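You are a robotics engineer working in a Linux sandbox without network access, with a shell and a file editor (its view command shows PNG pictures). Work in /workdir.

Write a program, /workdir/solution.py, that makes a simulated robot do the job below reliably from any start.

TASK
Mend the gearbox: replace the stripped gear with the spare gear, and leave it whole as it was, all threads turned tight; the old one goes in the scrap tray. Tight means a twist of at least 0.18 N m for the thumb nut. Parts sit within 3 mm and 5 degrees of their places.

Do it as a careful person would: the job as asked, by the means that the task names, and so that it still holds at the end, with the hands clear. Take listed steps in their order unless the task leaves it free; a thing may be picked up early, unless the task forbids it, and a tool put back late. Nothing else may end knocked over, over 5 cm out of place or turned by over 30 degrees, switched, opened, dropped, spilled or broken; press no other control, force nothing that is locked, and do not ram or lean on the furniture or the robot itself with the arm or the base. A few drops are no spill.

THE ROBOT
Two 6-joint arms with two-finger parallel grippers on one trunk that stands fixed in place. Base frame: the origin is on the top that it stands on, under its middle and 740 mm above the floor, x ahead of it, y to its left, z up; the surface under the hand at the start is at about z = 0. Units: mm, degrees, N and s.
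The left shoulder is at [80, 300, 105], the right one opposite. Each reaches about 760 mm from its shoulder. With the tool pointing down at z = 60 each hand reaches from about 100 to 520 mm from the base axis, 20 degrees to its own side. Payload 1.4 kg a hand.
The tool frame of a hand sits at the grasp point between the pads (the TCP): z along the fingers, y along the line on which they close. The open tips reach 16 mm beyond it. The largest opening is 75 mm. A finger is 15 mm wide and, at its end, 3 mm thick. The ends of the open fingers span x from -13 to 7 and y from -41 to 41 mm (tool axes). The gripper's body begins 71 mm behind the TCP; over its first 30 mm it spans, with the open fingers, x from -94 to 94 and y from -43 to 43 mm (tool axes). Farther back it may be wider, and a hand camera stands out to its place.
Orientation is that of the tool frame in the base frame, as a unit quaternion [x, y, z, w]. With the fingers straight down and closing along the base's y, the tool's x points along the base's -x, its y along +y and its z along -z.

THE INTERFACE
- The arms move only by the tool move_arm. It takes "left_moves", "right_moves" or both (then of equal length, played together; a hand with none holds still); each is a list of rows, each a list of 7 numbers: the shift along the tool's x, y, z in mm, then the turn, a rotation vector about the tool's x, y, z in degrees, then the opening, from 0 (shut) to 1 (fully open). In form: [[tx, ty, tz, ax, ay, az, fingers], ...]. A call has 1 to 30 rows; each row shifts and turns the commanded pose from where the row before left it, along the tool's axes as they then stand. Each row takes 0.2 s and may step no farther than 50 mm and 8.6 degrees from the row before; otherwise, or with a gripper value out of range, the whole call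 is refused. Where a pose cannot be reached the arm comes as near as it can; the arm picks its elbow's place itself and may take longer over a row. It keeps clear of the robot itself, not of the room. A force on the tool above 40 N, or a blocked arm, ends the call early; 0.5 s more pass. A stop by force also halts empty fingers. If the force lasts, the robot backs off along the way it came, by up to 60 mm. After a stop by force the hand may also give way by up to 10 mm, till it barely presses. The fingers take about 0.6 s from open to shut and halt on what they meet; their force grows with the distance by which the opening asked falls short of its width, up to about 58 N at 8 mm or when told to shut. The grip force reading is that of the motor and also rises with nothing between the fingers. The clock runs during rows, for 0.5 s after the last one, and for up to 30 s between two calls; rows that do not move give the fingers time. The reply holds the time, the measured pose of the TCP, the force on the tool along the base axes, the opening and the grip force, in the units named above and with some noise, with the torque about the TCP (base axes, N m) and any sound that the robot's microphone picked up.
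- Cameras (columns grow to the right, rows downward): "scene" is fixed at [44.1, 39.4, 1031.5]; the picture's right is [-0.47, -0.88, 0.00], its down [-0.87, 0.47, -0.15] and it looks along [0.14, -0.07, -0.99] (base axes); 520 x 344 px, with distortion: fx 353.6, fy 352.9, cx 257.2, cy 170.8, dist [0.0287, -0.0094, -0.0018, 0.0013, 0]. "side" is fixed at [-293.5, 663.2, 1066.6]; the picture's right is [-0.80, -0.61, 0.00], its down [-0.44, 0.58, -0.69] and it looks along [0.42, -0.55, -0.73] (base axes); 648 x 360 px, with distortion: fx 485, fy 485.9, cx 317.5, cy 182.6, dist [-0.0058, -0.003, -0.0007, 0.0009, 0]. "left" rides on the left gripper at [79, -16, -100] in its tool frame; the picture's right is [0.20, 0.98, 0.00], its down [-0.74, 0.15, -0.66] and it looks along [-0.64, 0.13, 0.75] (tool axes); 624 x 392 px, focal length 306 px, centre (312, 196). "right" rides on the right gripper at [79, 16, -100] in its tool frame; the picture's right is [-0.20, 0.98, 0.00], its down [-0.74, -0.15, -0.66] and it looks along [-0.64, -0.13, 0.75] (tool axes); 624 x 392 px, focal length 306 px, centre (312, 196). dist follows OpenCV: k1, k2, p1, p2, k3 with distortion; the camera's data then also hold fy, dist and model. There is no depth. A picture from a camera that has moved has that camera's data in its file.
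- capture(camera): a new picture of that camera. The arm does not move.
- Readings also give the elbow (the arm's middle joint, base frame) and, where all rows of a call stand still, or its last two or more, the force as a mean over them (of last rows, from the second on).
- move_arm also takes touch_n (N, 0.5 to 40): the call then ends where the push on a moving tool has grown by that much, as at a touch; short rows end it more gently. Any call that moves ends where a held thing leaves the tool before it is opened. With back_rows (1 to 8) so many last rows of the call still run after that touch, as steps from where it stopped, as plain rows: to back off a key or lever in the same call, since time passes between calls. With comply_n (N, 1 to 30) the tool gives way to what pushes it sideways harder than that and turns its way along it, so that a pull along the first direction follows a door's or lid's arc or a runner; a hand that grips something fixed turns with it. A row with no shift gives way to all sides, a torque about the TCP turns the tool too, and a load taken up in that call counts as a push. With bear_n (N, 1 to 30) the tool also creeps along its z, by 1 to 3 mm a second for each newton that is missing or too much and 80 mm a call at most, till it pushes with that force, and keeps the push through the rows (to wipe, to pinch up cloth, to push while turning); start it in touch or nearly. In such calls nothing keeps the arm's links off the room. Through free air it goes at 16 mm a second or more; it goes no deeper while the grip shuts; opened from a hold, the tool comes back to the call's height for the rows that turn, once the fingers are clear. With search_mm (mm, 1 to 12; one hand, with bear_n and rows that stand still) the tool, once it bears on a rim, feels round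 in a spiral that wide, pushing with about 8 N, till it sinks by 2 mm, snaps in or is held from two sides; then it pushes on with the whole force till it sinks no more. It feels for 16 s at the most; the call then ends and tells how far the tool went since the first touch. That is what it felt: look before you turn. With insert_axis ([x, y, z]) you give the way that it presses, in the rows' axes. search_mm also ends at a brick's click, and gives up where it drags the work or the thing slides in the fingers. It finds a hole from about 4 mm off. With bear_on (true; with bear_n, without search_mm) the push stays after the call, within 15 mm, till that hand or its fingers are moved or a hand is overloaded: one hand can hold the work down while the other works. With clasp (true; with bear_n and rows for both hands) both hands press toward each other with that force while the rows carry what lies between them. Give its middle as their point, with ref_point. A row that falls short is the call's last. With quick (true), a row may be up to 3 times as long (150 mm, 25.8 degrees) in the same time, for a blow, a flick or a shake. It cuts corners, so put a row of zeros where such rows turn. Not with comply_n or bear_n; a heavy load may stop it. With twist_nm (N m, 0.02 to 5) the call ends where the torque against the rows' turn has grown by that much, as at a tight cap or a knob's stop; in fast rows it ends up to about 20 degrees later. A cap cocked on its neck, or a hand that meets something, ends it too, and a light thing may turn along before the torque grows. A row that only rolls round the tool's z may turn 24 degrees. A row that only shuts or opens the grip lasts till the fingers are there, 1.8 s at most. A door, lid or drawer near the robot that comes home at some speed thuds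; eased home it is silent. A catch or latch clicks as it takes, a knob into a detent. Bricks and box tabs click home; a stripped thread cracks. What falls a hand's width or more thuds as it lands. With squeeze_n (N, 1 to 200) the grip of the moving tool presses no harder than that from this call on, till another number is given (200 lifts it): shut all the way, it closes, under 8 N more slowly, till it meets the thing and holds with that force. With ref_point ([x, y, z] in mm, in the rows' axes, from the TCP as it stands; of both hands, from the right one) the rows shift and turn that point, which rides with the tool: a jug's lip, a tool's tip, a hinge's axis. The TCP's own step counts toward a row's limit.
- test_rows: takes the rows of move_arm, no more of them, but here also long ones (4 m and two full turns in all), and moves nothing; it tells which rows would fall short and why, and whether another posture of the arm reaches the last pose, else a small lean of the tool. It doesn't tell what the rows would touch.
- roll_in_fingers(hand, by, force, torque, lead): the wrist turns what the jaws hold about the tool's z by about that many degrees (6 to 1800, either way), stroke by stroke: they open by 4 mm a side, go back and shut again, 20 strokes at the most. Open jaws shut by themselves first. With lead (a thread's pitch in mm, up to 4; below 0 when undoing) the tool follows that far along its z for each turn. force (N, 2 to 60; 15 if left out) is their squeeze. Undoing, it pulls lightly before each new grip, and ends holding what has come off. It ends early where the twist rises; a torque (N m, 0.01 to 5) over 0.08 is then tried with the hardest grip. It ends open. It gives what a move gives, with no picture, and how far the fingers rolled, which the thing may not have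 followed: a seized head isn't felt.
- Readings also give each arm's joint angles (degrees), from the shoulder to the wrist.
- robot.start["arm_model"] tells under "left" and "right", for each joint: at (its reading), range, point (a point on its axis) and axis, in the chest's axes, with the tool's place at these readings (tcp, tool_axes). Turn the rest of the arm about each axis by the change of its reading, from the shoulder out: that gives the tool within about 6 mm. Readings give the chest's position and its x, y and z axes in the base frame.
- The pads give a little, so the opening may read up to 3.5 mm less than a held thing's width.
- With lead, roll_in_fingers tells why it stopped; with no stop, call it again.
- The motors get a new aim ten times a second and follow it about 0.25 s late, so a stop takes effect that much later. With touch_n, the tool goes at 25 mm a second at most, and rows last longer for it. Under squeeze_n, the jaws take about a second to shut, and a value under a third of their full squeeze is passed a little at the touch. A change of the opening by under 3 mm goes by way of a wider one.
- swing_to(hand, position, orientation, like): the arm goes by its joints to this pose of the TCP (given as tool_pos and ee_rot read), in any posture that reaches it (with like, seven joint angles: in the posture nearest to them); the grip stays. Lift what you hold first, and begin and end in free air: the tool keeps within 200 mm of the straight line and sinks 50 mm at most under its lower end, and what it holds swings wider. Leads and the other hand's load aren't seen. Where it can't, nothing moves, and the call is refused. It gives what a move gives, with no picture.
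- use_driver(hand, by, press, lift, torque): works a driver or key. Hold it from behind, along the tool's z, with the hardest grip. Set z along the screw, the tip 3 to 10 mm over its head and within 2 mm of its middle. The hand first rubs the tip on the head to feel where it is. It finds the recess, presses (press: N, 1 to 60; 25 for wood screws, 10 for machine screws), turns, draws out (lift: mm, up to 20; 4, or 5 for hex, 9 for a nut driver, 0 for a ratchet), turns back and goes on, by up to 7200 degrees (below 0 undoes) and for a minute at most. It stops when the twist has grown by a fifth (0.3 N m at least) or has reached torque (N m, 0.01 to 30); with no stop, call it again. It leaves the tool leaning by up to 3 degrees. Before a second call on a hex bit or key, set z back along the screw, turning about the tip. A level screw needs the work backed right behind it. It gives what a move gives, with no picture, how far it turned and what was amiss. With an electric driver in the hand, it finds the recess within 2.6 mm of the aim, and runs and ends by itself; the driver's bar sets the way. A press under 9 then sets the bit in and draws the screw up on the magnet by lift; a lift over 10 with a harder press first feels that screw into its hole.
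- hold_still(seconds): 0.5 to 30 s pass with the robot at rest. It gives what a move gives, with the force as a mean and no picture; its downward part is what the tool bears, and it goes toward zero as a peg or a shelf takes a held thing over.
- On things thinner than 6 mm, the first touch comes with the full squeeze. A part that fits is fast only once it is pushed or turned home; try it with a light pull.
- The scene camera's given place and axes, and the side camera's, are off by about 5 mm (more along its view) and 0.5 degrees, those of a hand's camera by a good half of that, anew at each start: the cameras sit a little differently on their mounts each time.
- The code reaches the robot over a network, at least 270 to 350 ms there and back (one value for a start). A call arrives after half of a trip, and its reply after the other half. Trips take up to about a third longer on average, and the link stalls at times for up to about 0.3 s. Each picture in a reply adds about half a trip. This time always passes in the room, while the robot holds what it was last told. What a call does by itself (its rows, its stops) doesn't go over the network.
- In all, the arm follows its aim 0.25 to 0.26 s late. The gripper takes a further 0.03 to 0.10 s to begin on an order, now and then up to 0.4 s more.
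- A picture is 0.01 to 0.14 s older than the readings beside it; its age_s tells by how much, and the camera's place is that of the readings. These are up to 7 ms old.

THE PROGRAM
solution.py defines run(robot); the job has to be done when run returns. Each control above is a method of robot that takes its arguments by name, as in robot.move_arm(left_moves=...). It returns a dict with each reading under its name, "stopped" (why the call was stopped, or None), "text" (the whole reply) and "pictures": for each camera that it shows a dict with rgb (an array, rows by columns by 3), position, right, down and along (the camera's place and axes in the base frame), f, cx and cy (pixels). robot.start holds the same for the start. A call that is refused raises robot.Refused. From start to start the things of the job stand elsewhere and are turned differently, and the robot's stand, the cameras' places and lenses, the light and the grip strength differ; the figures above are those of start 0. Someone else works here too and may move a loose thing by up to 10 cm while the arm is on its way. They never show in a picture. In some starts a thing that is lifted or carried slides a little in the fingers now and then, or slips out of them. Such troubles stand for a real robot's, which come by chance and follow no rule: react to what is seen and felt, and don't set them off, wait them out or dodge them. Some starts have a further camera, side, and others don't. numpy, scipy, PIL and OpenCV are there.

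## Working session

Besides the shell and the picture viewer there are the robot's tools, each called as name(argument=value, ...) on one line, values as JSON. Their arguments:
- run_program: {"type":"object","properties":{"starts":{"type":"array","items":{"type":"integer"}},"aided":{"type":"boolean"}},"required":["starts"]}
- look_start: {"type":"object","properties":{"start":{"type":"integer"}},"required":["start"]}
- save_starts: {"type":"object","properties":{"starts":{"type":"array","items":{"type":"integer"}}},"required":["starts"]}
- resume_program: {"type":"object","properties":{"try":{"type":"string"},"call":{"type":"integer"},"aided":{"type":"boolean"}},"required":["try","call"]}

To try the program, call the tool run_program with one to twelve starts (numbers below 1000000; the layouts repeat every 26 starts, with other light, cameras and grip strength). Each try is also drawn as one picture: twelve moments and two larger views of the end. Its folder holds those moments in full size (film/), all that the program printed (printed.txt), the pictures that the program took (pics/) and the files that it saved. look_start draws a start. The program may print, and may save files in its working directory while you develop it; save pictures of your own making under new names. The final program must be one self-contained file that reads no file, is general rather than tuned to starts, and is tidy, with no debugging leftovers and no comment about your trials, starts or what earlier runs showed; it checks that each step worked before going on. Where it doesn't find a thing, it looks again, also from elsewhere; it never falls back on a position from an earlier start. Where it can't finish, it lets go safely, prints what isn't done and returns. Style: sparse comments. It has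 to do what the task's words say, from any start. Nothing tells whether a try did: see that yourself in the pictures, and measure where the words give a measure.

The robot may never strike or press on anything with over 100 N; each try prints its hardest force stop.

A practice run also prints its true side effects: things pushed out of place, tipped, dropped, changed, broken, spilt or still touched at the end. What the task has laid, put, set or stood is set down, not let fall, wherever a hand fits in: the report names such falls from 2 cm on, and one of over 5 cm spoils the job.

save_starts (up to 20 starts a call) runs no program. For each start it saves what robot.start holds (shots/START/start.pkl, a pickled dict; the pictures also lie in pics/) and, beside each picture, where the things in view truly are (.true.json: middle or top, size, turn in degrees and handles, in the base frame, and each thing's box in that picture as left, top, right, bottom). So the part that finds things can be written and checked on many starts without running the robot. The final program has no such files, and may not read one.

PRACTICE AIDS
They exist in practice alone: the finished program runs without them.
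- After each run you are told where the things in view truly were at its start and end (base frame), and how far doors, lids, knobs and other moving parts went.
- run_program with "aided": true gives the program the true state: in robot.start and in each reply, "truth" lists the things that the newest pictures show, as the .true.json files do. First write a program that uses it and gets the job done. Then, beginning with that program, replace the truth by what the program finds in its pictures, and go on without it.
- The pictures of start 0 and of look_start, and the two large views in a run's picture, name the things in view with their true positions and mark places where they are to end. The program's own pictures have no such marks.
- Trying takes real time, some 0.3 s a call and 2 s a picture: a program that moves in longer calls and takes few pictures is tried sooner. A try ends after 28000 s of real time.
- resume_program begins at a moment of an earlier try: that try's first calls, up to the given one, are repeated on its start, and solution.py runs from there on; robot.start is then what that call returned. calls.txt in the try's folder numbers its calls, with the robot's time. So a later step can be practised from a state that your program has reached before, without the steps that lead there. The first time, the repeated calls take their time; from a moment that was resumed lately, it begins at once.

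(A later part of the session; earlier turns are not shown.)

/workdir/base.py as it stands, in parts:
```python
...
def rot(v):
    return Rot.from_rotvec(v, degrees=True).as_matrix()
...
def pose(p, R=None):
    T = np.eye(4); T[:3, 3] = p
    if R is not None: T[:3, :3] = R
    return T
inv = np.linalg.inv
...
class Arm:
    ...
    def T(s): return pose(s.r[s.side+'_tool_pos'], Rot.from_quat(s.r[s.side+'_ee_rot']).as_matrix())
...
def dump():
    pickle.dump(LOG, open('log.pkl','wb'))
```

run_program(starts=[0,1,9], aided=true)

```text
start 0: the program ran to its end; ended at 83 s after 77 calls; force stops 0; side effects: none; picture: runs/005_start0/film.png
truly, at the start (base frame, mm): output gear middle [280.0, -164.0, 66.0], turned -90.0 degrees; spare gear middle [268.0, -291.0, 14.0], turned 103.0 degrees; bearing plate middle [280.0, -137.0, 87.0], turned -90.0 degrees; thumb nut middle [280.0, -65.0, 92.0], turned -90.0 degrees; thumb nut middle [280.0, -209.0, 92.0], turned -90.0 degrees; stripped gear middle [280.0, -126.0, 66.0], turned -90.0 degrees; scrap top [145.0, 133.0, 4.0], turned -123.0 degrees; gearbox leaflet middle [520.0, -37.0, 133.0], turned -83.0 degrees; scrap tray middle [145.0, 133.0, 14.0], turned -123.0 degrees; box of circlips middle [650.0, -488.0, 37.0], turned -92.0 degrees; cross screwdriver middle [390.0, 699.0, 101.0], turned -90.0 degrees; box of motor brushes middle [658.0, -623.0, 37.0], turned -87.0 degrees
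truly, at the end (base frame, mm): output gear middle [280.0, -164.0, 66.0], turned -90.0 degrees; spare gear middle [268.0, -291.0, 14.0], turned 103.0 degrees; bearing plate middle [280.0, -137.0, 87.0], turned -90.0 degrees; thumb nut middle [280.0, -65.0, 92.0], turned -90.0 degrees; thumb nut middle [280.0, -209.0, 92.0], turned -90.0 degrees; stripped gear middle [280.0, -126.0, 66.0], turned -90.0 degrees; scrap top [145.0, 133.0, 4.0], turned -123.0 degrees; gearbox leaflet middle [520.0, -37.0, 133.0], turned -83.0 degrees; scrap tray middle [145.0, 133.0, 14.0], turned -123.0 degrees; cross screwdriver middle [390.0, 699.0, 101.0], turned -90.0 degrees; tool block middle [390.0, 740.0, 35.0], turned -90.0 degrees
35

start 1: the program ran to its end; ended at 92 s after 77 calls; force stops 0; side effects: none; picture: runs/005_start1/film.png
truly, at the start (base frame, mm): motor pinion middle [299.0, -115.0, 61.0], turned -45.0 degrees; output gear middle [349.0, -166.0, 66.0], turned -45.0 degrees; spare gear middle [352.0, -379.0, 14.0], turned -124.0 degrees; bearing plate middle [330.0, -146.0, 87.0], turned -45.0 degrees; thumb nut middle [279.0, -95.0, 92.0], turned -45.0 degrees; thumb nut middle [381.0, -197.0, 92.0], turned -45.0 degrees; stripped gear middle [323.0, -139.0, 66.0], turned -45.0 degrees; scrap top [161.0, -19.0, 4.0], turned -104.0 degrees; gearbox leaflet middle [485.0, 14.0, 133.0], turned -48.0 degrees; scrap tray middle [161.0, -19.0, 14.0], turned -104.0 degrees
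truly, at the end (base frame, mm): motor pinion middle [299.0, -115.0, 61.0], turned -45.0 degrees; output gear middle [349.0, -166.0, 66.0], turned -45.0 degrees; spare gear middle [352.0, -379.0, 14.0], turned -124.0 degrees; bearing plate middle [330.0, -146.0, 87.0], turned -45.0 degrees; thumb nut middle [279.0, -95.0, 92.0], turned -45.0 degrees; thumb nut middle [381.0, -197.0, 92.0], turned -45.0 degrees; stripped gear middle [323.0, -139.0, 66.0], turned -45.0 degrees; scrap top [161.0, -19.0, 4.0], turned -104.0 degrees; gearbox leaflet middle [485.0, 14.0, 133.0], turned -48.0 degrees; scrap tray middle [161.0, -19.0, 14.0], turned -104.0 degrees
35

start 9: the program ran to its end; ended at 92 s after 77 calls; force stops 0; side effects: none; picture: runs/005_start9/film.png
truly, at the start (base frame, mm): motor pinion middle [309.0, 125.0, 61.0], turned -135.0 degrees; output gear middle [259.0, 75.0, 66.0], turned -135.0 degrees; spare gear middle [400.0, 180.0, 14.0], turned -44.0 degrees; bearing plate middle [278.0, 94.0, 87.0], turned -135.0 degrees; thumb nut middle [329.0, 145.0, 92.0], turned -135.0 degrees; thumb nut middle [227.0, 43.0, 92.0], turned -135.0 degrees; stripped gear middle [285.0, 102.0, 66.0], turned -135.0 degrees; scrap top [469.0, 311.0, 4.0], turned -148.0 degrees; scrap tray middle [469.0, 311.0, 14.0], turned -148.0 degrees; box of circlips middle [292.0, -415.0, 37.0], turned -137.0 degrees; gearbox leaflet middle [516.0, -29.0, 133.0], turned -154.0 degrees; box of motor brushes middle [202.0, -517.0, 37.0], turned -132.0 degrees
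truly, at the end (base frame, mm): motor pinion middle [309.0, 125.0, 61.0], turned -135.0 degrees; output gear middle [259.0, 75.0, 66.0], turned -135.0 degrees; spare gear middle [400.0, 180.0, 14.0], turned -44.0 degrees; bearing plate middle [278.0, 94.0, 87.0], turned -135.0 degrees; thumb nut middle [329.0, 145.0, 92.0], turned -135.0 degrees; thumb nut middle [227.0, 43.0, 92.0], turned -135.0 degrees; stripped gear middle [285.0, 102.0, 66.0], turned -135.0 degrees; scrap top [469.0, 311.0, 4.0], turned -148.0 degrees; box of circlips middle [292.0, -415.0, 37.0], turned -137.0 degrees; gearbox leaflet middle [516.0, -29.0, 133.0], turned -154.0 degrees; box of motor brushes middle [202.0, -517.0, 37.0], turned -132.0 degrees; scrap tray middle [469.0, 311.0, 14.0], turned -148.0 degrees
35
```

```bash
cd /workdir; ls runs
```

```text
003_start0
004_start0
005_start0
005_start1
005_start9
```

```bash
cd /workdir; python3 -c "
import pickle,cv2,numpy as np
ims=[]
for s in (0,1,9):
    L=[e for e in pickle.load(open(f'runs/005_start{s}/log.pkl','rb')) if e['kind']=='pic']
    ims+=[L[i]['pic']['rgb'][::-1,::-1,::-1] for i in (2,14,28)]
cv2.imwrite('v/a.png',np.vstack([np.hstack(ims[r*3:r*3+3]) for r in range(3)]))
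L=pickle.load(open('runs/003_start0/log.pkl','rb'))
im=L[4]['pictures']['right']['rgb'][::-1,::-1,::-1]
cv2.imwrite('v/b.png',cv2.resize(im[195:392,115:565],None,fx=4,fy=4,interpolation=cv2.INTER_CUBIC))
"
```

```text
(no output)
```

View /workdir/v/a.png

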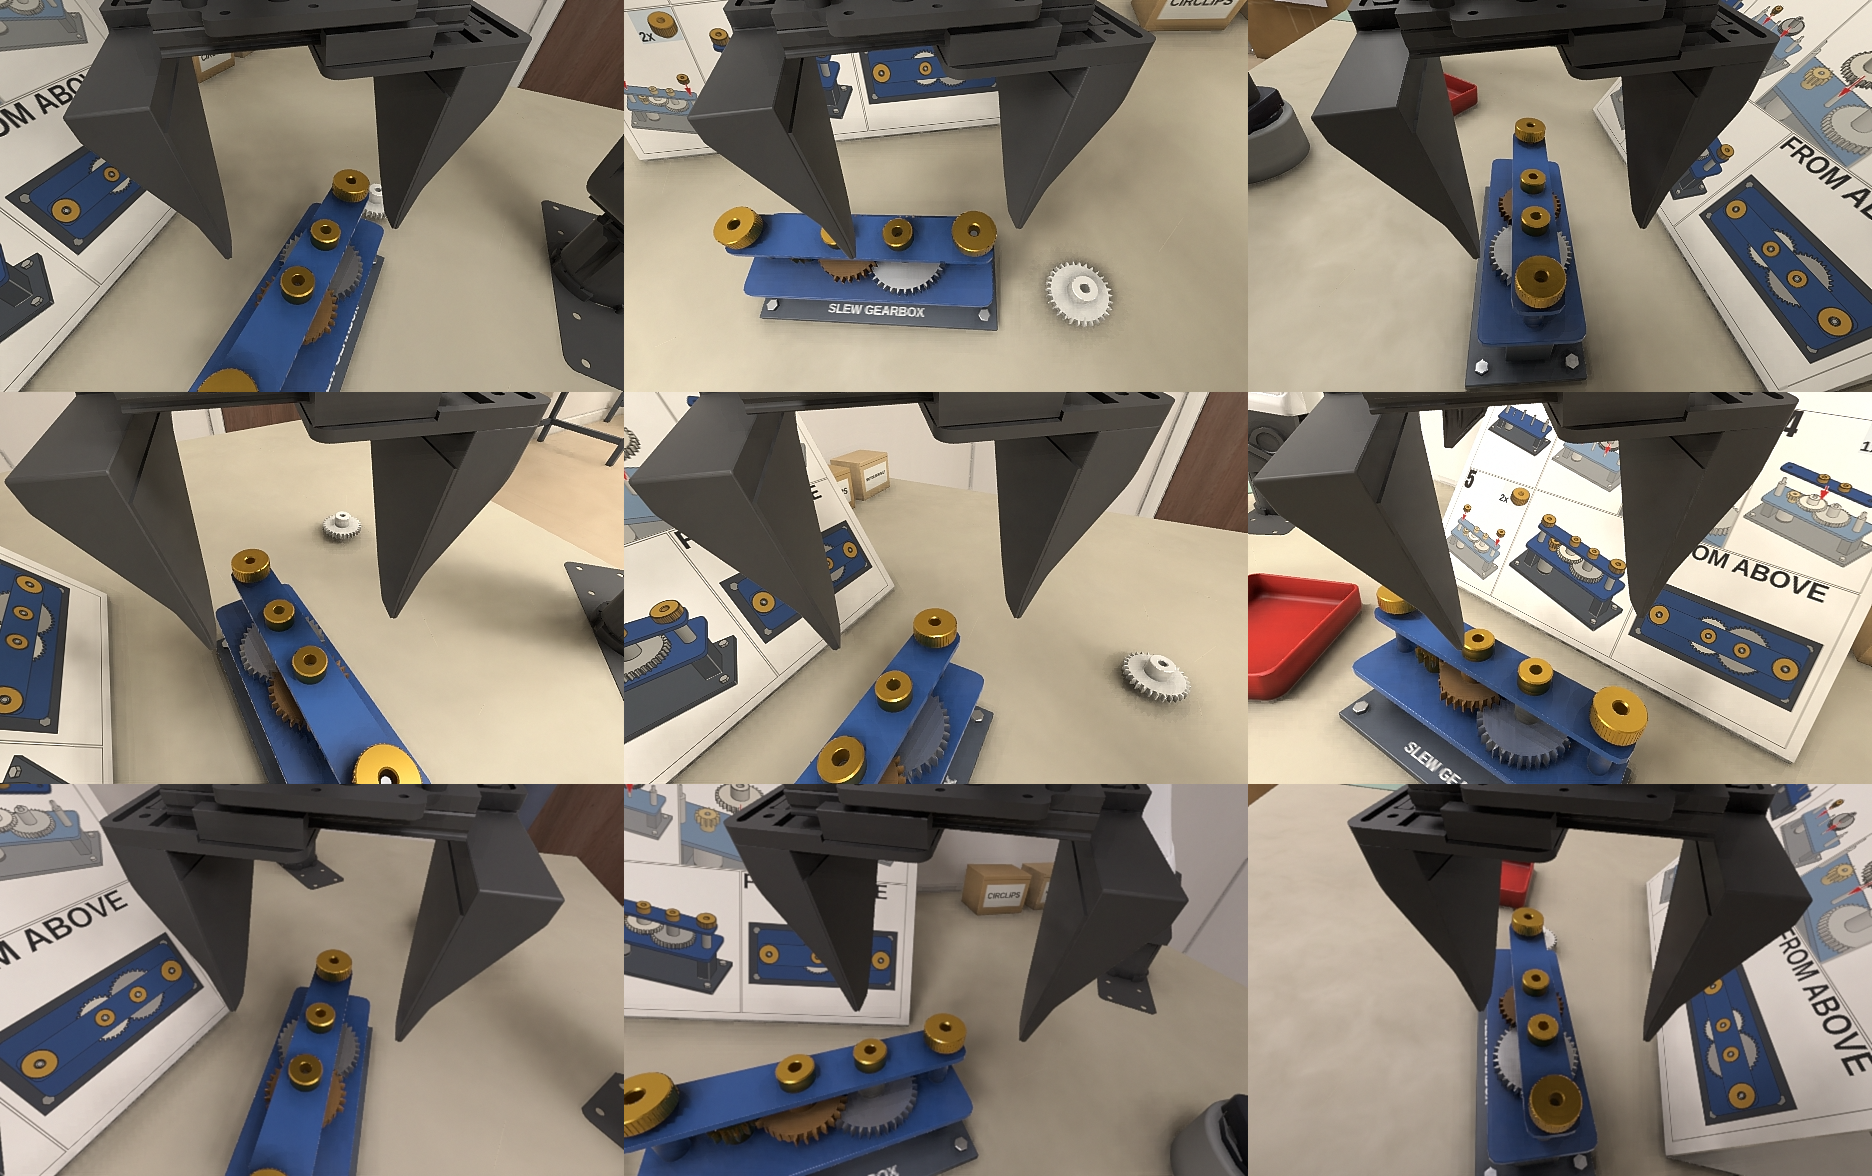

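View /workdir/v/b.png

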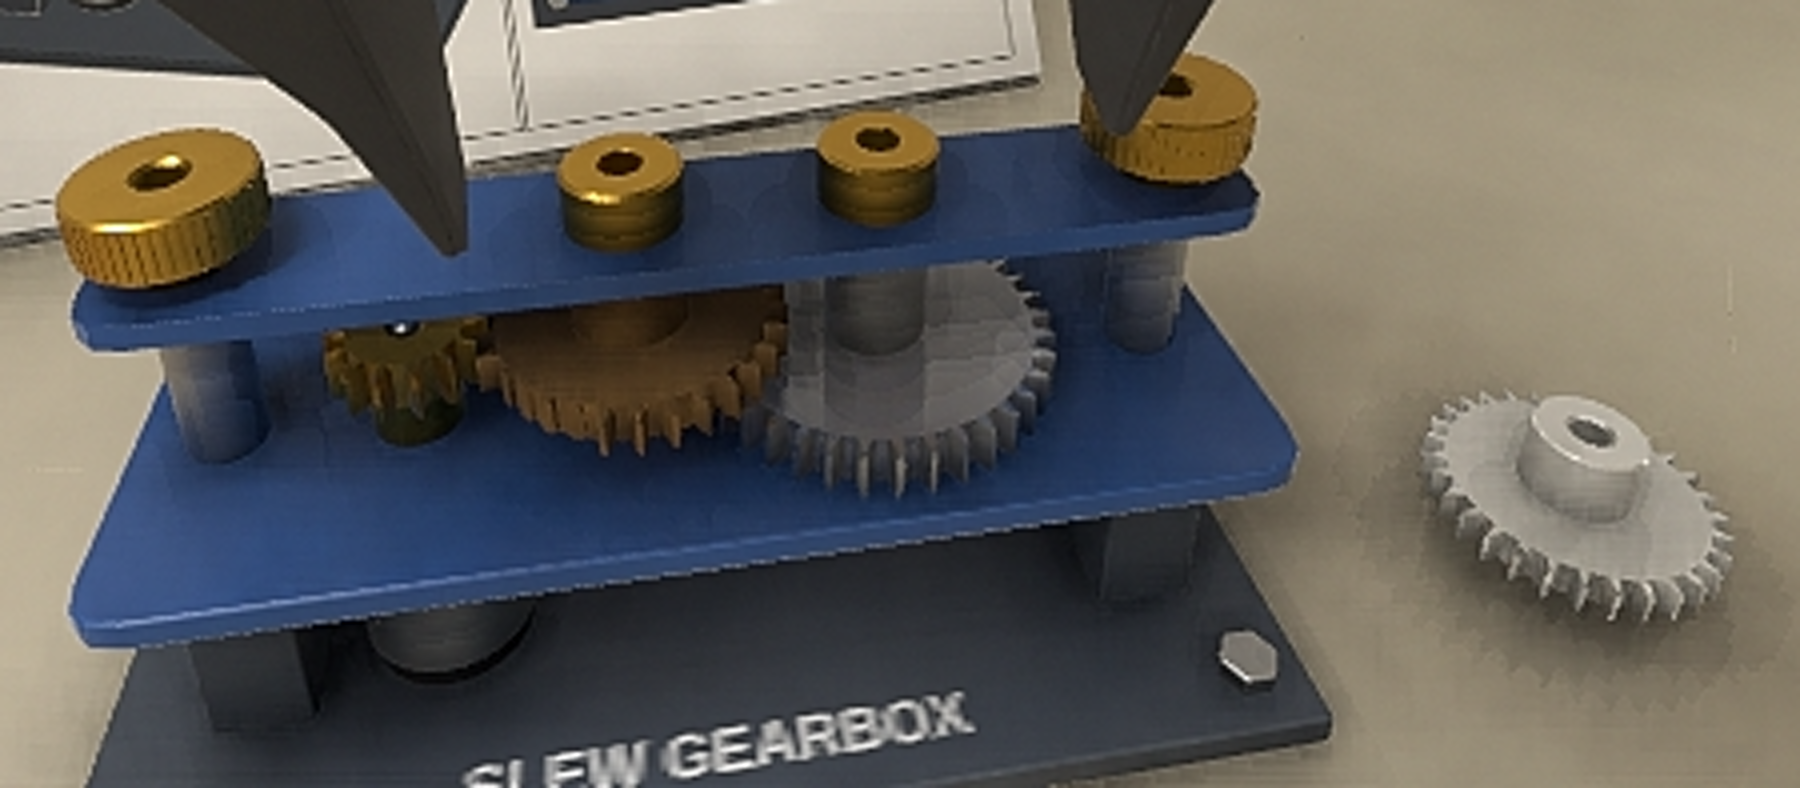

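```bash
cd /workdir; python3 -c "
from base import *
for s in range(12):
    d=pickle.load(open(f'shots/{s}/start.pkl','rb'))
    for h in ('left','right'):
        p=d['pictures'][h]; T=pose(d[h+'_tool_pos'],Rot.from_quat(d[h+'_ee_rot']).as_matrix())
        C=inv(T)@pose(p['position'],np.c_[p['right'],p['down'],p['along']])
        print(s,h,C[:3,3],C[:3,:3].T.ravel()*100,[k for k in p if k not in('rgb','position','right','down','along')] if s==0 else '')
ims=[]
L=[e for e in pickle.load(open(f'runs/005_start0/log.pkl','rb')) if e['kind']=='pic']
ims=[L[i]['pic']['rgb'][:,:,::-1] for i in (-4,-1,-2,-3)]
print([L[i]['r']['right_width'] for i in (-4,-1,-2,-3)])
ims=[cv2.resize((255*(im[100:,:]/255.)**0.6).astype(np.uint8),None,fx=1.5,fy=1.5,interpolation=cv2.INTER_CUBIC) for im in ims]
cv2.imwrite('v/a.png',np.vstack([np.hstack(ims[r*2:r*2+2]) for r in range(2)]))
"
```

```text
0 left [ 78.64 -16.15 -99.48] [ 20.07  97.96  -0.06 -73.88  15.1  -65.68 -64.33  13.22  75.4 ] ['f', 'cx', 'cy', 'age_s']
0 right [  77.69   15.56 -100.56] [-20.56  97.87   0.08 -73.81 -15.45 -65.67 -64.26 -13.56  75.42] ['f', 'cx', 'cy', 'age_s']
1 left [ 78.74 -16.25 -99.04] [ 20.2   97.94   0.02 -73.85  15.23 -65.69 -64.33  13.25  75.4 ] 
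1 right [  79.92   15.95 -100.62] [-20.23  97.93  -0.01 -73.88 -15.26 -65.65 -64.3  -13.27  75.44] 
2 left [ 78.9  -16.1  -99.38] [ 20.28  97.92   0.01 -73.97  15.33 -65.52 -64.17  13.27  75.54] 
2 right [  77.71   15.56 -100.9 ] [-20.36  97.91   0.12 -74.01 -15.31 -65.48 -64.1  -13.42  75.58] 
3 left [ 78.96 -16.55 -99.46] [ 20.1   97.96  -0.15 -73.9   15.06 -65.68 -64.31  13.31  75.4 ] 
3 right [  77.57   16.39 -100.79] [-20.36  97.9   -0.14 -73.92 -15.48 -65.55 -64.18 -13.25  75.53] 
4 left [ 78.74 -16.45 -99.45] [ 20.28  97.91  -0.11 -74.03  15.26 -65.48 -64.09  13.36  75.58] 
4 right [  78.33   15.41 -100.49] [-20.22  97.93   0.11 -73.94 -15.19 -65.59 -64.22 -13.35  75.49] 
5 left [ 78.9  -16.4  -99.18] [ 20.38  97.9    0.06 -73.8   15.39 -65.7  -64.33  13.34  75.4 ] 
5 right [  78.79   17.46 -101.02] [-20.28  97.93  -0.08 -73.9  -15.34 -65.61 -64.26 -13.24  75.48] 
6 left [ 79.01 -16.1  -99.06] [ 20.25  97.93   0.2  -73.73  15.38 -65.78 -64.44  13.17  75.31] 
6 right [  78.     15.49 -100.78] [-20.33  97.91   0.26 -73.78 -15.14 -65.79 -64.37 -13.56  75.31] 
7 left [ 78.5  -16.5  -99.03] [ 20.3   97.92  -0.02 -73.93  15.31 -65.57 -64.21  13.32  75.49] 
7 right [  77.82   16.11 -100.47] [-20.34  97.91   0.06 -73.74 -15.28 -65.81 -64.43 -13.43  75.29] 
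8 left [ 78.84 -16.45 -99.34] [ 20.07  97.96  -0.04 -73.86  15.1  -65.7  -64.35  13.22  75.39] 
8 right [  77.79   17.31 -100.92] [-20.42  97.89   0.15 -73.85 -15.3  -65.67 -64.26 -13.51  75.41] 
9 left [ 79.01 -16.8  -99.18] [ 20.3   97.91  -0.1  -74.    15.27 -65.51 -64.13  13.38  75.55] 
9 right [  77.68   16.75 -101.  ] [-20.45  97.89  -0.07 -73.97 -15.5  -65.49 -64.12 -13.34  75.57] 
10 left [ 78.61 -16.5  -99.6 ] [ 20.12  97.96  -0.1  -73.88  15.12 -65.66 -64.32  13.28  75.42] 
10 right [  78.78   16.92 -100.43] [-20.47  97.88  -0.03 -73.82 -15.46 -65.66 -64.28 -13.42  75.43] 
11 left [ 78.73 -16.54 -99.16] [ 20.31  97.91  -0.09 -73.86  15.26 -65.66 -64.28  13.41  75.42] 
11 right [  78.16   17.51 -100.55] [-20.29  97.92  -0.05 -73.8  -15.33 -65.72 -64.36 -13.3   75.38] 
[74.8, 45.3, 21.9, 0.0]
```

View /workdir/v/a.png

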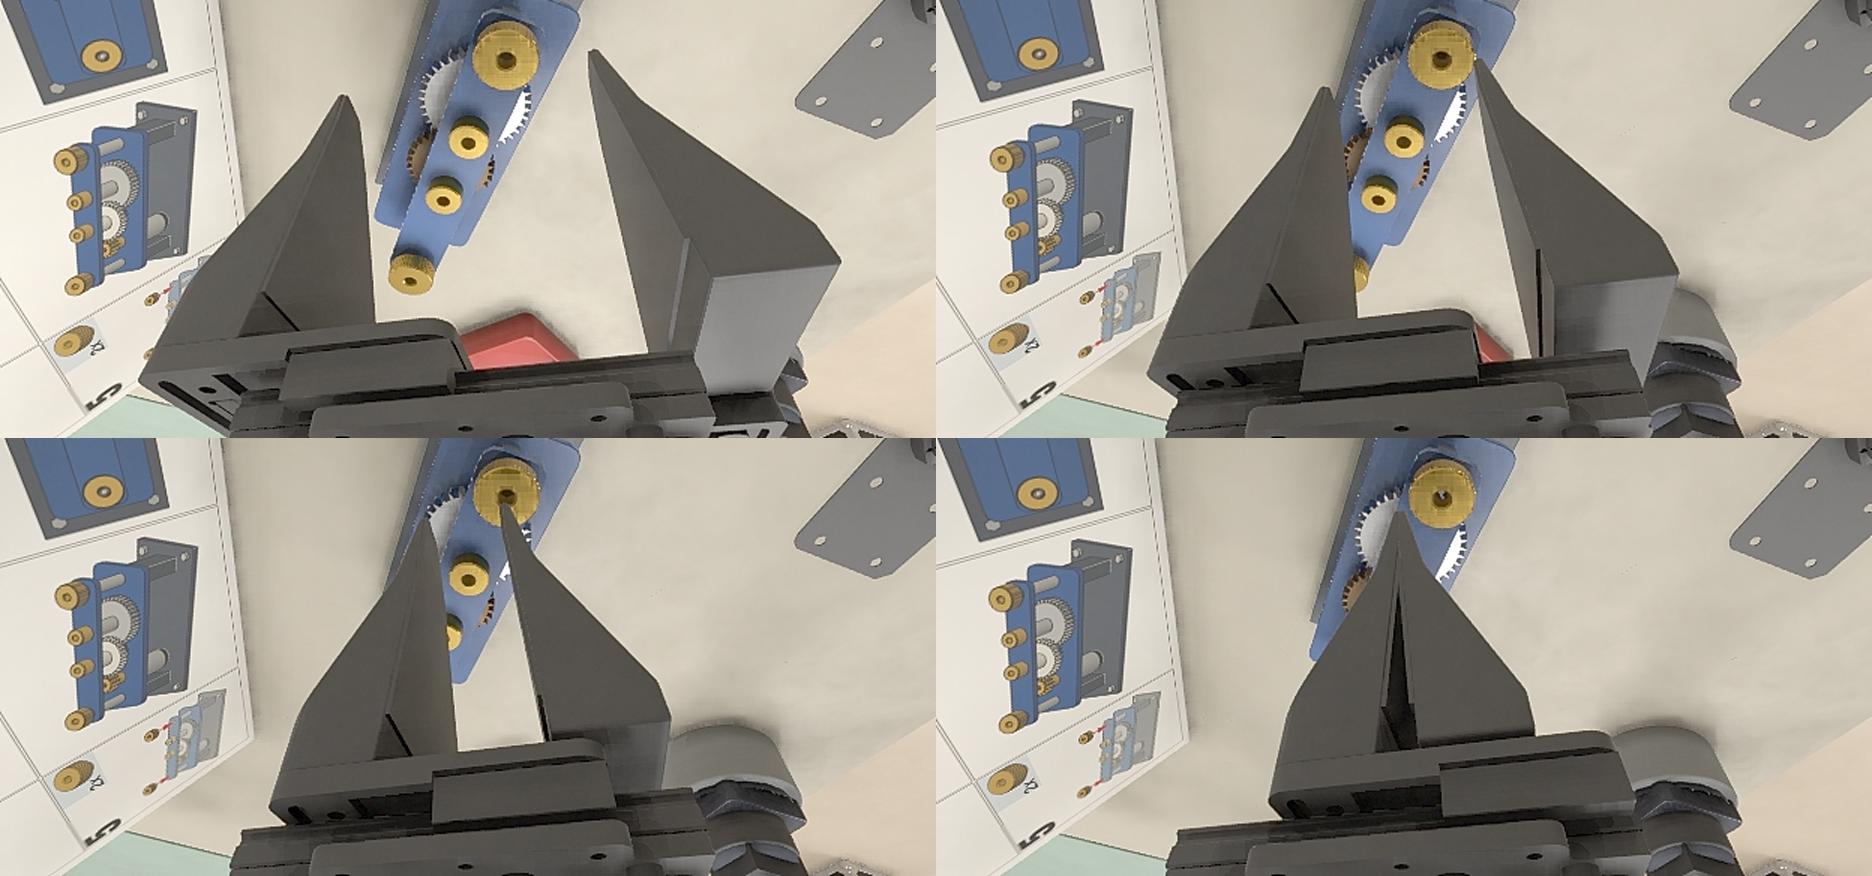

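```bash
cd /workdir; cat > fing_fit.py <<'EOF'
from base import *
from scipy.optimize import least_squares
from scipy.ndimage import map_coordinates
def nominal(side):
    s = 1 if side=='right' else -1
    R = np.array([[-.2030*s,.9792,0],[-.7386,-.1531*s,-.6565],[-.6428,-.1333*s,.7543]]).T
    return pose([79,16*s,-100], Rot.from_matrix(R).as_matrix())
def proj(C,X):
    Y=(X-C[:3,3])@C[:3,:3]; return Y[...,:2]/Y[...,2:]*305.7+[311.5,195.5]
if __name__=='__main__':
    C=nominal('right')
    W=[74.8,45.3,21.9,0]
    obs={'tip':[(592,50),(540,57),(502,64),(463,72)],'k1':[(642,98),(587,105),(540,112),None],'k2':[(820,222),(725,235),(660,244),(590,250)],
     'c':[(841,261),(742,272),(671,281),(598,292)],'ic':[(713,279),(620,290),(553,298),None]}
    obsm={'tip':[(344,96),(390,87),(427,80),(463,72)],'k2':[(190,285),(245,272),(305,262),(358,250)],'j1':[(359,120),(403,110),(440,103),None],
      'b':[(138,380),(211,368),(270,362),(333,358)],'r':[(453,325),(535,318),(603,310),(675,298)]}
    for sg,O in ((1,obs),(-1,obsm)):
      for k,o in O.items():
        def f(X): return np.concatenate([proj(C,np.array([X[0],sg*(X[1]+w/2),X[2]]))-[p[0]/1.5-.17,100+p[1]/1.5-.17] for w,p in zip(W,o) if p])
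        r=least_squares(f,[0,0,0]); print(sg,k,r.x,np.abs(r.fun).max())
    ims=[]
    for s in range(24):
        d=pickle.load(open(f'shots/{s}/start.pkl','rb'))['pictures']
        im=d['right']['rgb'] if s%2 else d['left']['rgb'][:,::-1]
        ims.append(cv2.resize(im[:,:,::-1],None,fx=.5,fy=.5,interpolation=cv2.INTER_AREA))
    cv2.imwrite('v/a.png',np.vstack([np.hstack(ims[r*6:r*6+6]) for r in range(4)]))
EOF
python3 fing_fit.py
```

```text
1 tip [ 7.58  0.13 16.58] 0.9905522552370485
1 k1 [ 1.82  9.28 -1.61] 1.139669860642357
1 k2 [  8.17  23.9  -51.09] 2.695633976048555
1 c [  6.81  23.81 -57.84] 2.3119869256395305
1 ic [  5.29   4.74 -57.57] 0.8705250456976614
-1 tip [ 7.41  0.17 15.79] 1.069813249649883
-1 k2 [  9.34  20.56 -46.84] 4.463235555728033
-1 j1 [-1.02 -1.73 14.26] 1.2487721150709774
-1 b [  6.74  22.53 -65.17] 2.1882102763813123
-1 r [  4.47 -35.1  -60.22] 2.4680303373734773
```

View /workdir/v/a.png

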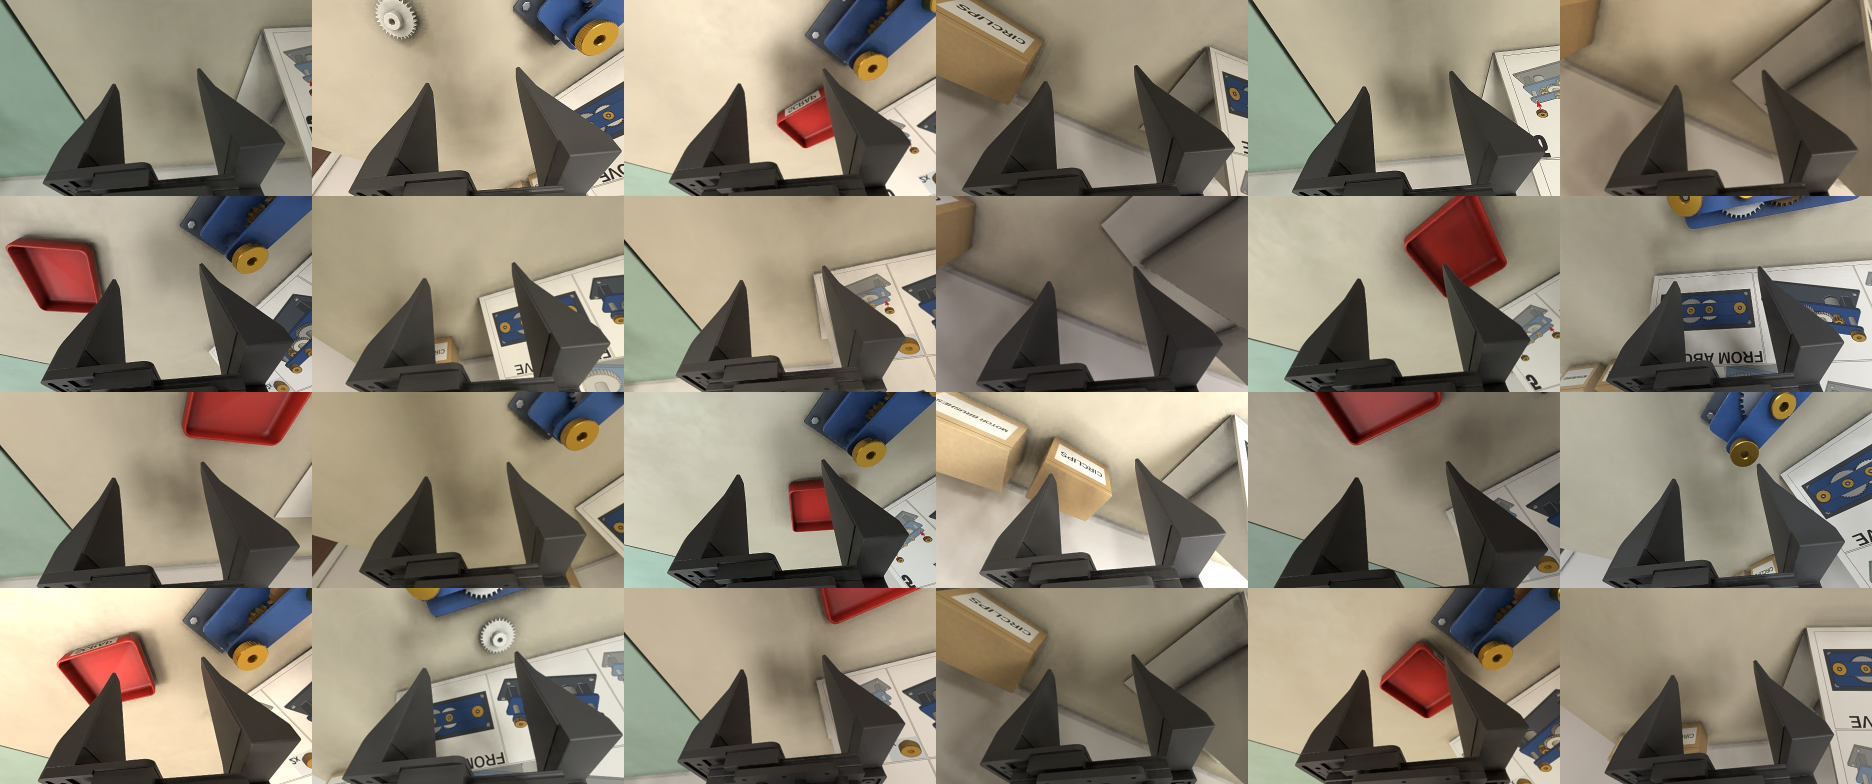

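```bash
cd /workdir; cat > fing_fit2.py <<'EOF'
from fing_fit import *
from scipy.ndimage import gaussian_filter
def back(C,px,axis,val):
    d=C[:3,:3]@np.r_[(np.array(px)-[311.5,195.5])/305.7,1]; return C[:3,3]+d*(val-C[axis,3])/d[axis]
C0=nominal('right')
z=lambda p:(p[0]/1.5-.17,100+p[1]/1.5-.17)
# chains: (finger sign, plane axis, plane value, vertices) ordered so that outside is on a fixed side
ch=[(1,1,37.4,[z(p) for p in [(640,335),(589,65),(589,52)]]),
    (1,0,7,[z(p) for p in [(589,52),(596,50),(642,98),(820,222),(841,261)]]),
    (-1,0,7,[z(p) for p in [(145,368),(190,285),(322,125),(341,97),(348,96)]]),
    (-1,1,-37.4,[z(p) for p in [(348,96),(359,120),(375,310)]])]
V=[np.array([back(C0,p,ax,val) for p in vs]) for sg,ax,val,vs in ch]
def samples(V):
    X=[];D=[]
    for v in V:
        for a,b in zip(v[:-1],v[1:]):
            n=NS[len(X)] if NS else max(2,int(np.linalg.norm(b-a)/2))
            t=(np.arange(n)+.5)/n
            X.append(a+(b-a)*(0.08+0.84*t[:,None])); D.append(np.tile((b-a)/np.linalg.norm(b-a),(n,1)))
    return np.vstack(X),np.vstack(D),[len(x) for x in X]
NS=None
NS=samples(V)[2]
def cam(x): return C0@pose(x[:3],rot(x[3:]))
def pn(C,X,D):
    p=proj(C,X); t=proj(C,X+D*.1)-p; t/=np.linalg.norm(t,axis=1)[:,None]
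    return p,np.c_[t[:,1],-t[:,0]]
def samp(im,p): return map_coordinates(im,[p[...,1],p[...,0]],order=1,mode='nearest')
ims=[]
for s in range(40):
    d=pickle.load(open(f'shots/{s}/start.pkl','rb'))['pictures']
    ims+= [d['right']['rgb'], d['left']['rgb'][:,::-1]]
G=[im.astype(np.float32).max(2) for im in ims]
X,D,_=samples(V)
xs=[]
for g in G:
    gb=gaussian_filter(np.log(g+10),2); best=(-1,None)
    for dz in np.arange(-16,17,2.):
        for dx in np.arange(-6,6.1,1):
            for dy in np.arange(-6,6.1,1):
                x=np.r_[dx,dy,dz,0,0,0]; C=C0.copy(); C[:3,3]+=C0[:3,:3]@x[:3]
                p,n=pn(C,X[::3],D[::3]); sc=np.clip(samp(gb,p+2*n)-samp(gb,p-2*n),-.2,.5).mean()
                if sc>best[0]: best=(sc,x)
    xs.append(best[1])
xs=np.array(xs)
def measure(g,C,X,D,L):
    p,n=pn(C,X,D); t=np.arange(-L,L+.01,.25)
    P=p[:,None]+t[None,:,None]*n[:,None]
    gr=samp(g,P+.75*n[:,None])-samp(g,P-.75*n[:,None])
    k=gr.argmax(1); w=np.clip(gr-.5*gr.max(1)[:,None],0,None)*(np.abs(t[None]-t[k][:,None])<1.6)
    off=(w*t).sum(1)/(w.sum(1)+1e-9)
    ok=(gr.max(1)>12)&(p[:,0]>3)&(p[:,0]<620)&(p[:,1]<388)
    return p+off[:,None]*n,n,ok
for it in range(8):
    X,D,_=samples(V); M=[]
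    for i,g in enumerate(G):
        for L in ((5,3) if it<2 else (2.5,)):
            q,n,ok=measure(g,cam(xs[i]),X,D,L)
            r=least_squares(lambda x:np.r_[((proj(cam(x),X)-q)*n).sum(1)*ok,x[:3]/8,x[3:]/.3*1.0],xs[i],loss='cauchy',f_scale=.7)
            xs[i]=r.x
        M.append((q,n,ok))
    m=xs.mean(0); xs-=m
    def unpack(y):
        W=[];k=0
        for v,c in zip(V,ch):
            w=v.copy(); f=[a for a in range(3) if a!=c[1]]; w[:,f]+=y[k:k+2*len(v)].reshape(-1,2); k+=2*len(v); W.append(w)
        return W
    Cs=[cam(x) for x in xs]
    def f(y):
        Xn=samples(unpack(y))[0]
        return np.concatenate([((proj(C,Xn)-q)*n).sum(1)*ok for C,(q,n,ok) in zip(Cs,M)]+[y*.3])
    r=least_squares(f,np.zeros(2*sum(map(len,V))),loss='cauchy',f_scale=.7); V=unpack(r.x)
    print(it,m,np.median(np.abs(r.fun)),xs.std(0))
for v in V: print(v.round(1).tolist())
print(xs[:8]); print(np.abs(xs).max(0), xs[::2].mean(0), xs[1::2].mean(0))
out=[]
for i in (0,3,4,10,19,30):
    im=cv2.resize(ims[i][100:,:,::-1],None,fx=1.5,fy=1.5,interpolation=cv2.INTER_CUBIC)
    for p in proj(cam(xs[i]),samples(V)[0]): cv2.circle(im,(int((p[0]+.5)*1.5),int((p[1]-99.5)*1.5)),1,(0,255,0),-1)
    out.append(im)
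cv2.imwrite('v/a.png',np.vstack([np.hstack(out[r*2:r*2+2]) for r in range(3)]))
pickle.dump((V,xs),open('fing.pkl','wb'))
EOF
time python3 fing_fit2.py
```

```text
0 [ 4.76 -2.48  3.6  -0.01 -1.89  0.09] 0.2555132321949476 [1.95 1.64 3.69 0.2  0.26 0.14]
1 [ 1.82  0.23  0.38  0.14 -0.73  0.11] 0.12074095326483647 [2.01 1.62 3.68 0.15 0.24 0.15]
2 [ 0.27  0.06  0.16  0.04 -0.11  0.02] 0.0487828907735276 [1.9  1.62 3.71 0.14 0.13 0.15]
3 [ 0.02  0.02  0.02  0.01 -0.01  0.  ] 0.04868338641129846 [1.93 1.62 3.67 0.14 0.09 0.16]
4 [ 0.02 -0.    0.01  0.   -0.01  0.  ] 0.04863518994670618 [1.93 1.62 3.68 0.14 0.09 0.16]
5 [ 0.02 -0.    0.01 -0.   -0.01  0.  ] 0.048059563678550805 [1.94 1.63 3.67 0.14 0.1  0.16]
6 [ 0.02 -0.    0.01 -0.   -0.01  0.  ] 0.04743831433972033 [1.93 1.63 3.67 0.14 0.09 0.16]
7 [ 0.02 -0.    0.01  0.   -0.01  0.  ] 0.04855468264936625 [1.93 1.63 3.67 0.14 0.09 0.16]
[[-114.6, 37.4, -193.3], [-14.8, 37.4, 12.1], [3.1, 37.4, 19.7]]
[[7.0, 36.7, 12.9], [7.0, 39.3, 14.7], [7.0, 44.2, -12.8], [7.0, 57.1, -43.4], [7.0, 62.2, -55.6]]
[[7.0, -50.1, 34.0], [7.0, -54.0, -34.6], [7.0, -44.7, -12.4], [7.0, -39.9, 14.6], [7.0, -36.3, 12.7]]
[[5.1, -37.4, 14.3], [-5.7, -37.4, 13.9], [-37.0, -37.4, -28.1]]
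[[-0.14  2.67 -3.89  0.13  0.06  0.19]
 [-0.08  0.47 -1.13  0.18 -0.02  0.18]
 [-3.4   0.14  6.58  0.06 -0.   -0.23]
 [ 0.11  1.97  1.37 -0.07  0.08  0.16]
 [ 3.02 -2.93 -2.91  0.04 -0.11 -0.04]
 [-1.21  0.56 -1.18  0.17  0.02 -0.03]
 [ 1.6   1.54  7.11  0.09 -0.08 -0.17]
 [-1.11  0.3  -1.97 -0.08  0.02  0.08]]
[4.07 3.82 8.78 0.33 0.24 0.44] [ 0.07 -0.07 -0.12  0.   -0.   -0.01] [-0.07  0.07  0.12 -0.    0.    0.01]
real	0m23.871s
user	0m31.400s
sys	0m0.323s
```

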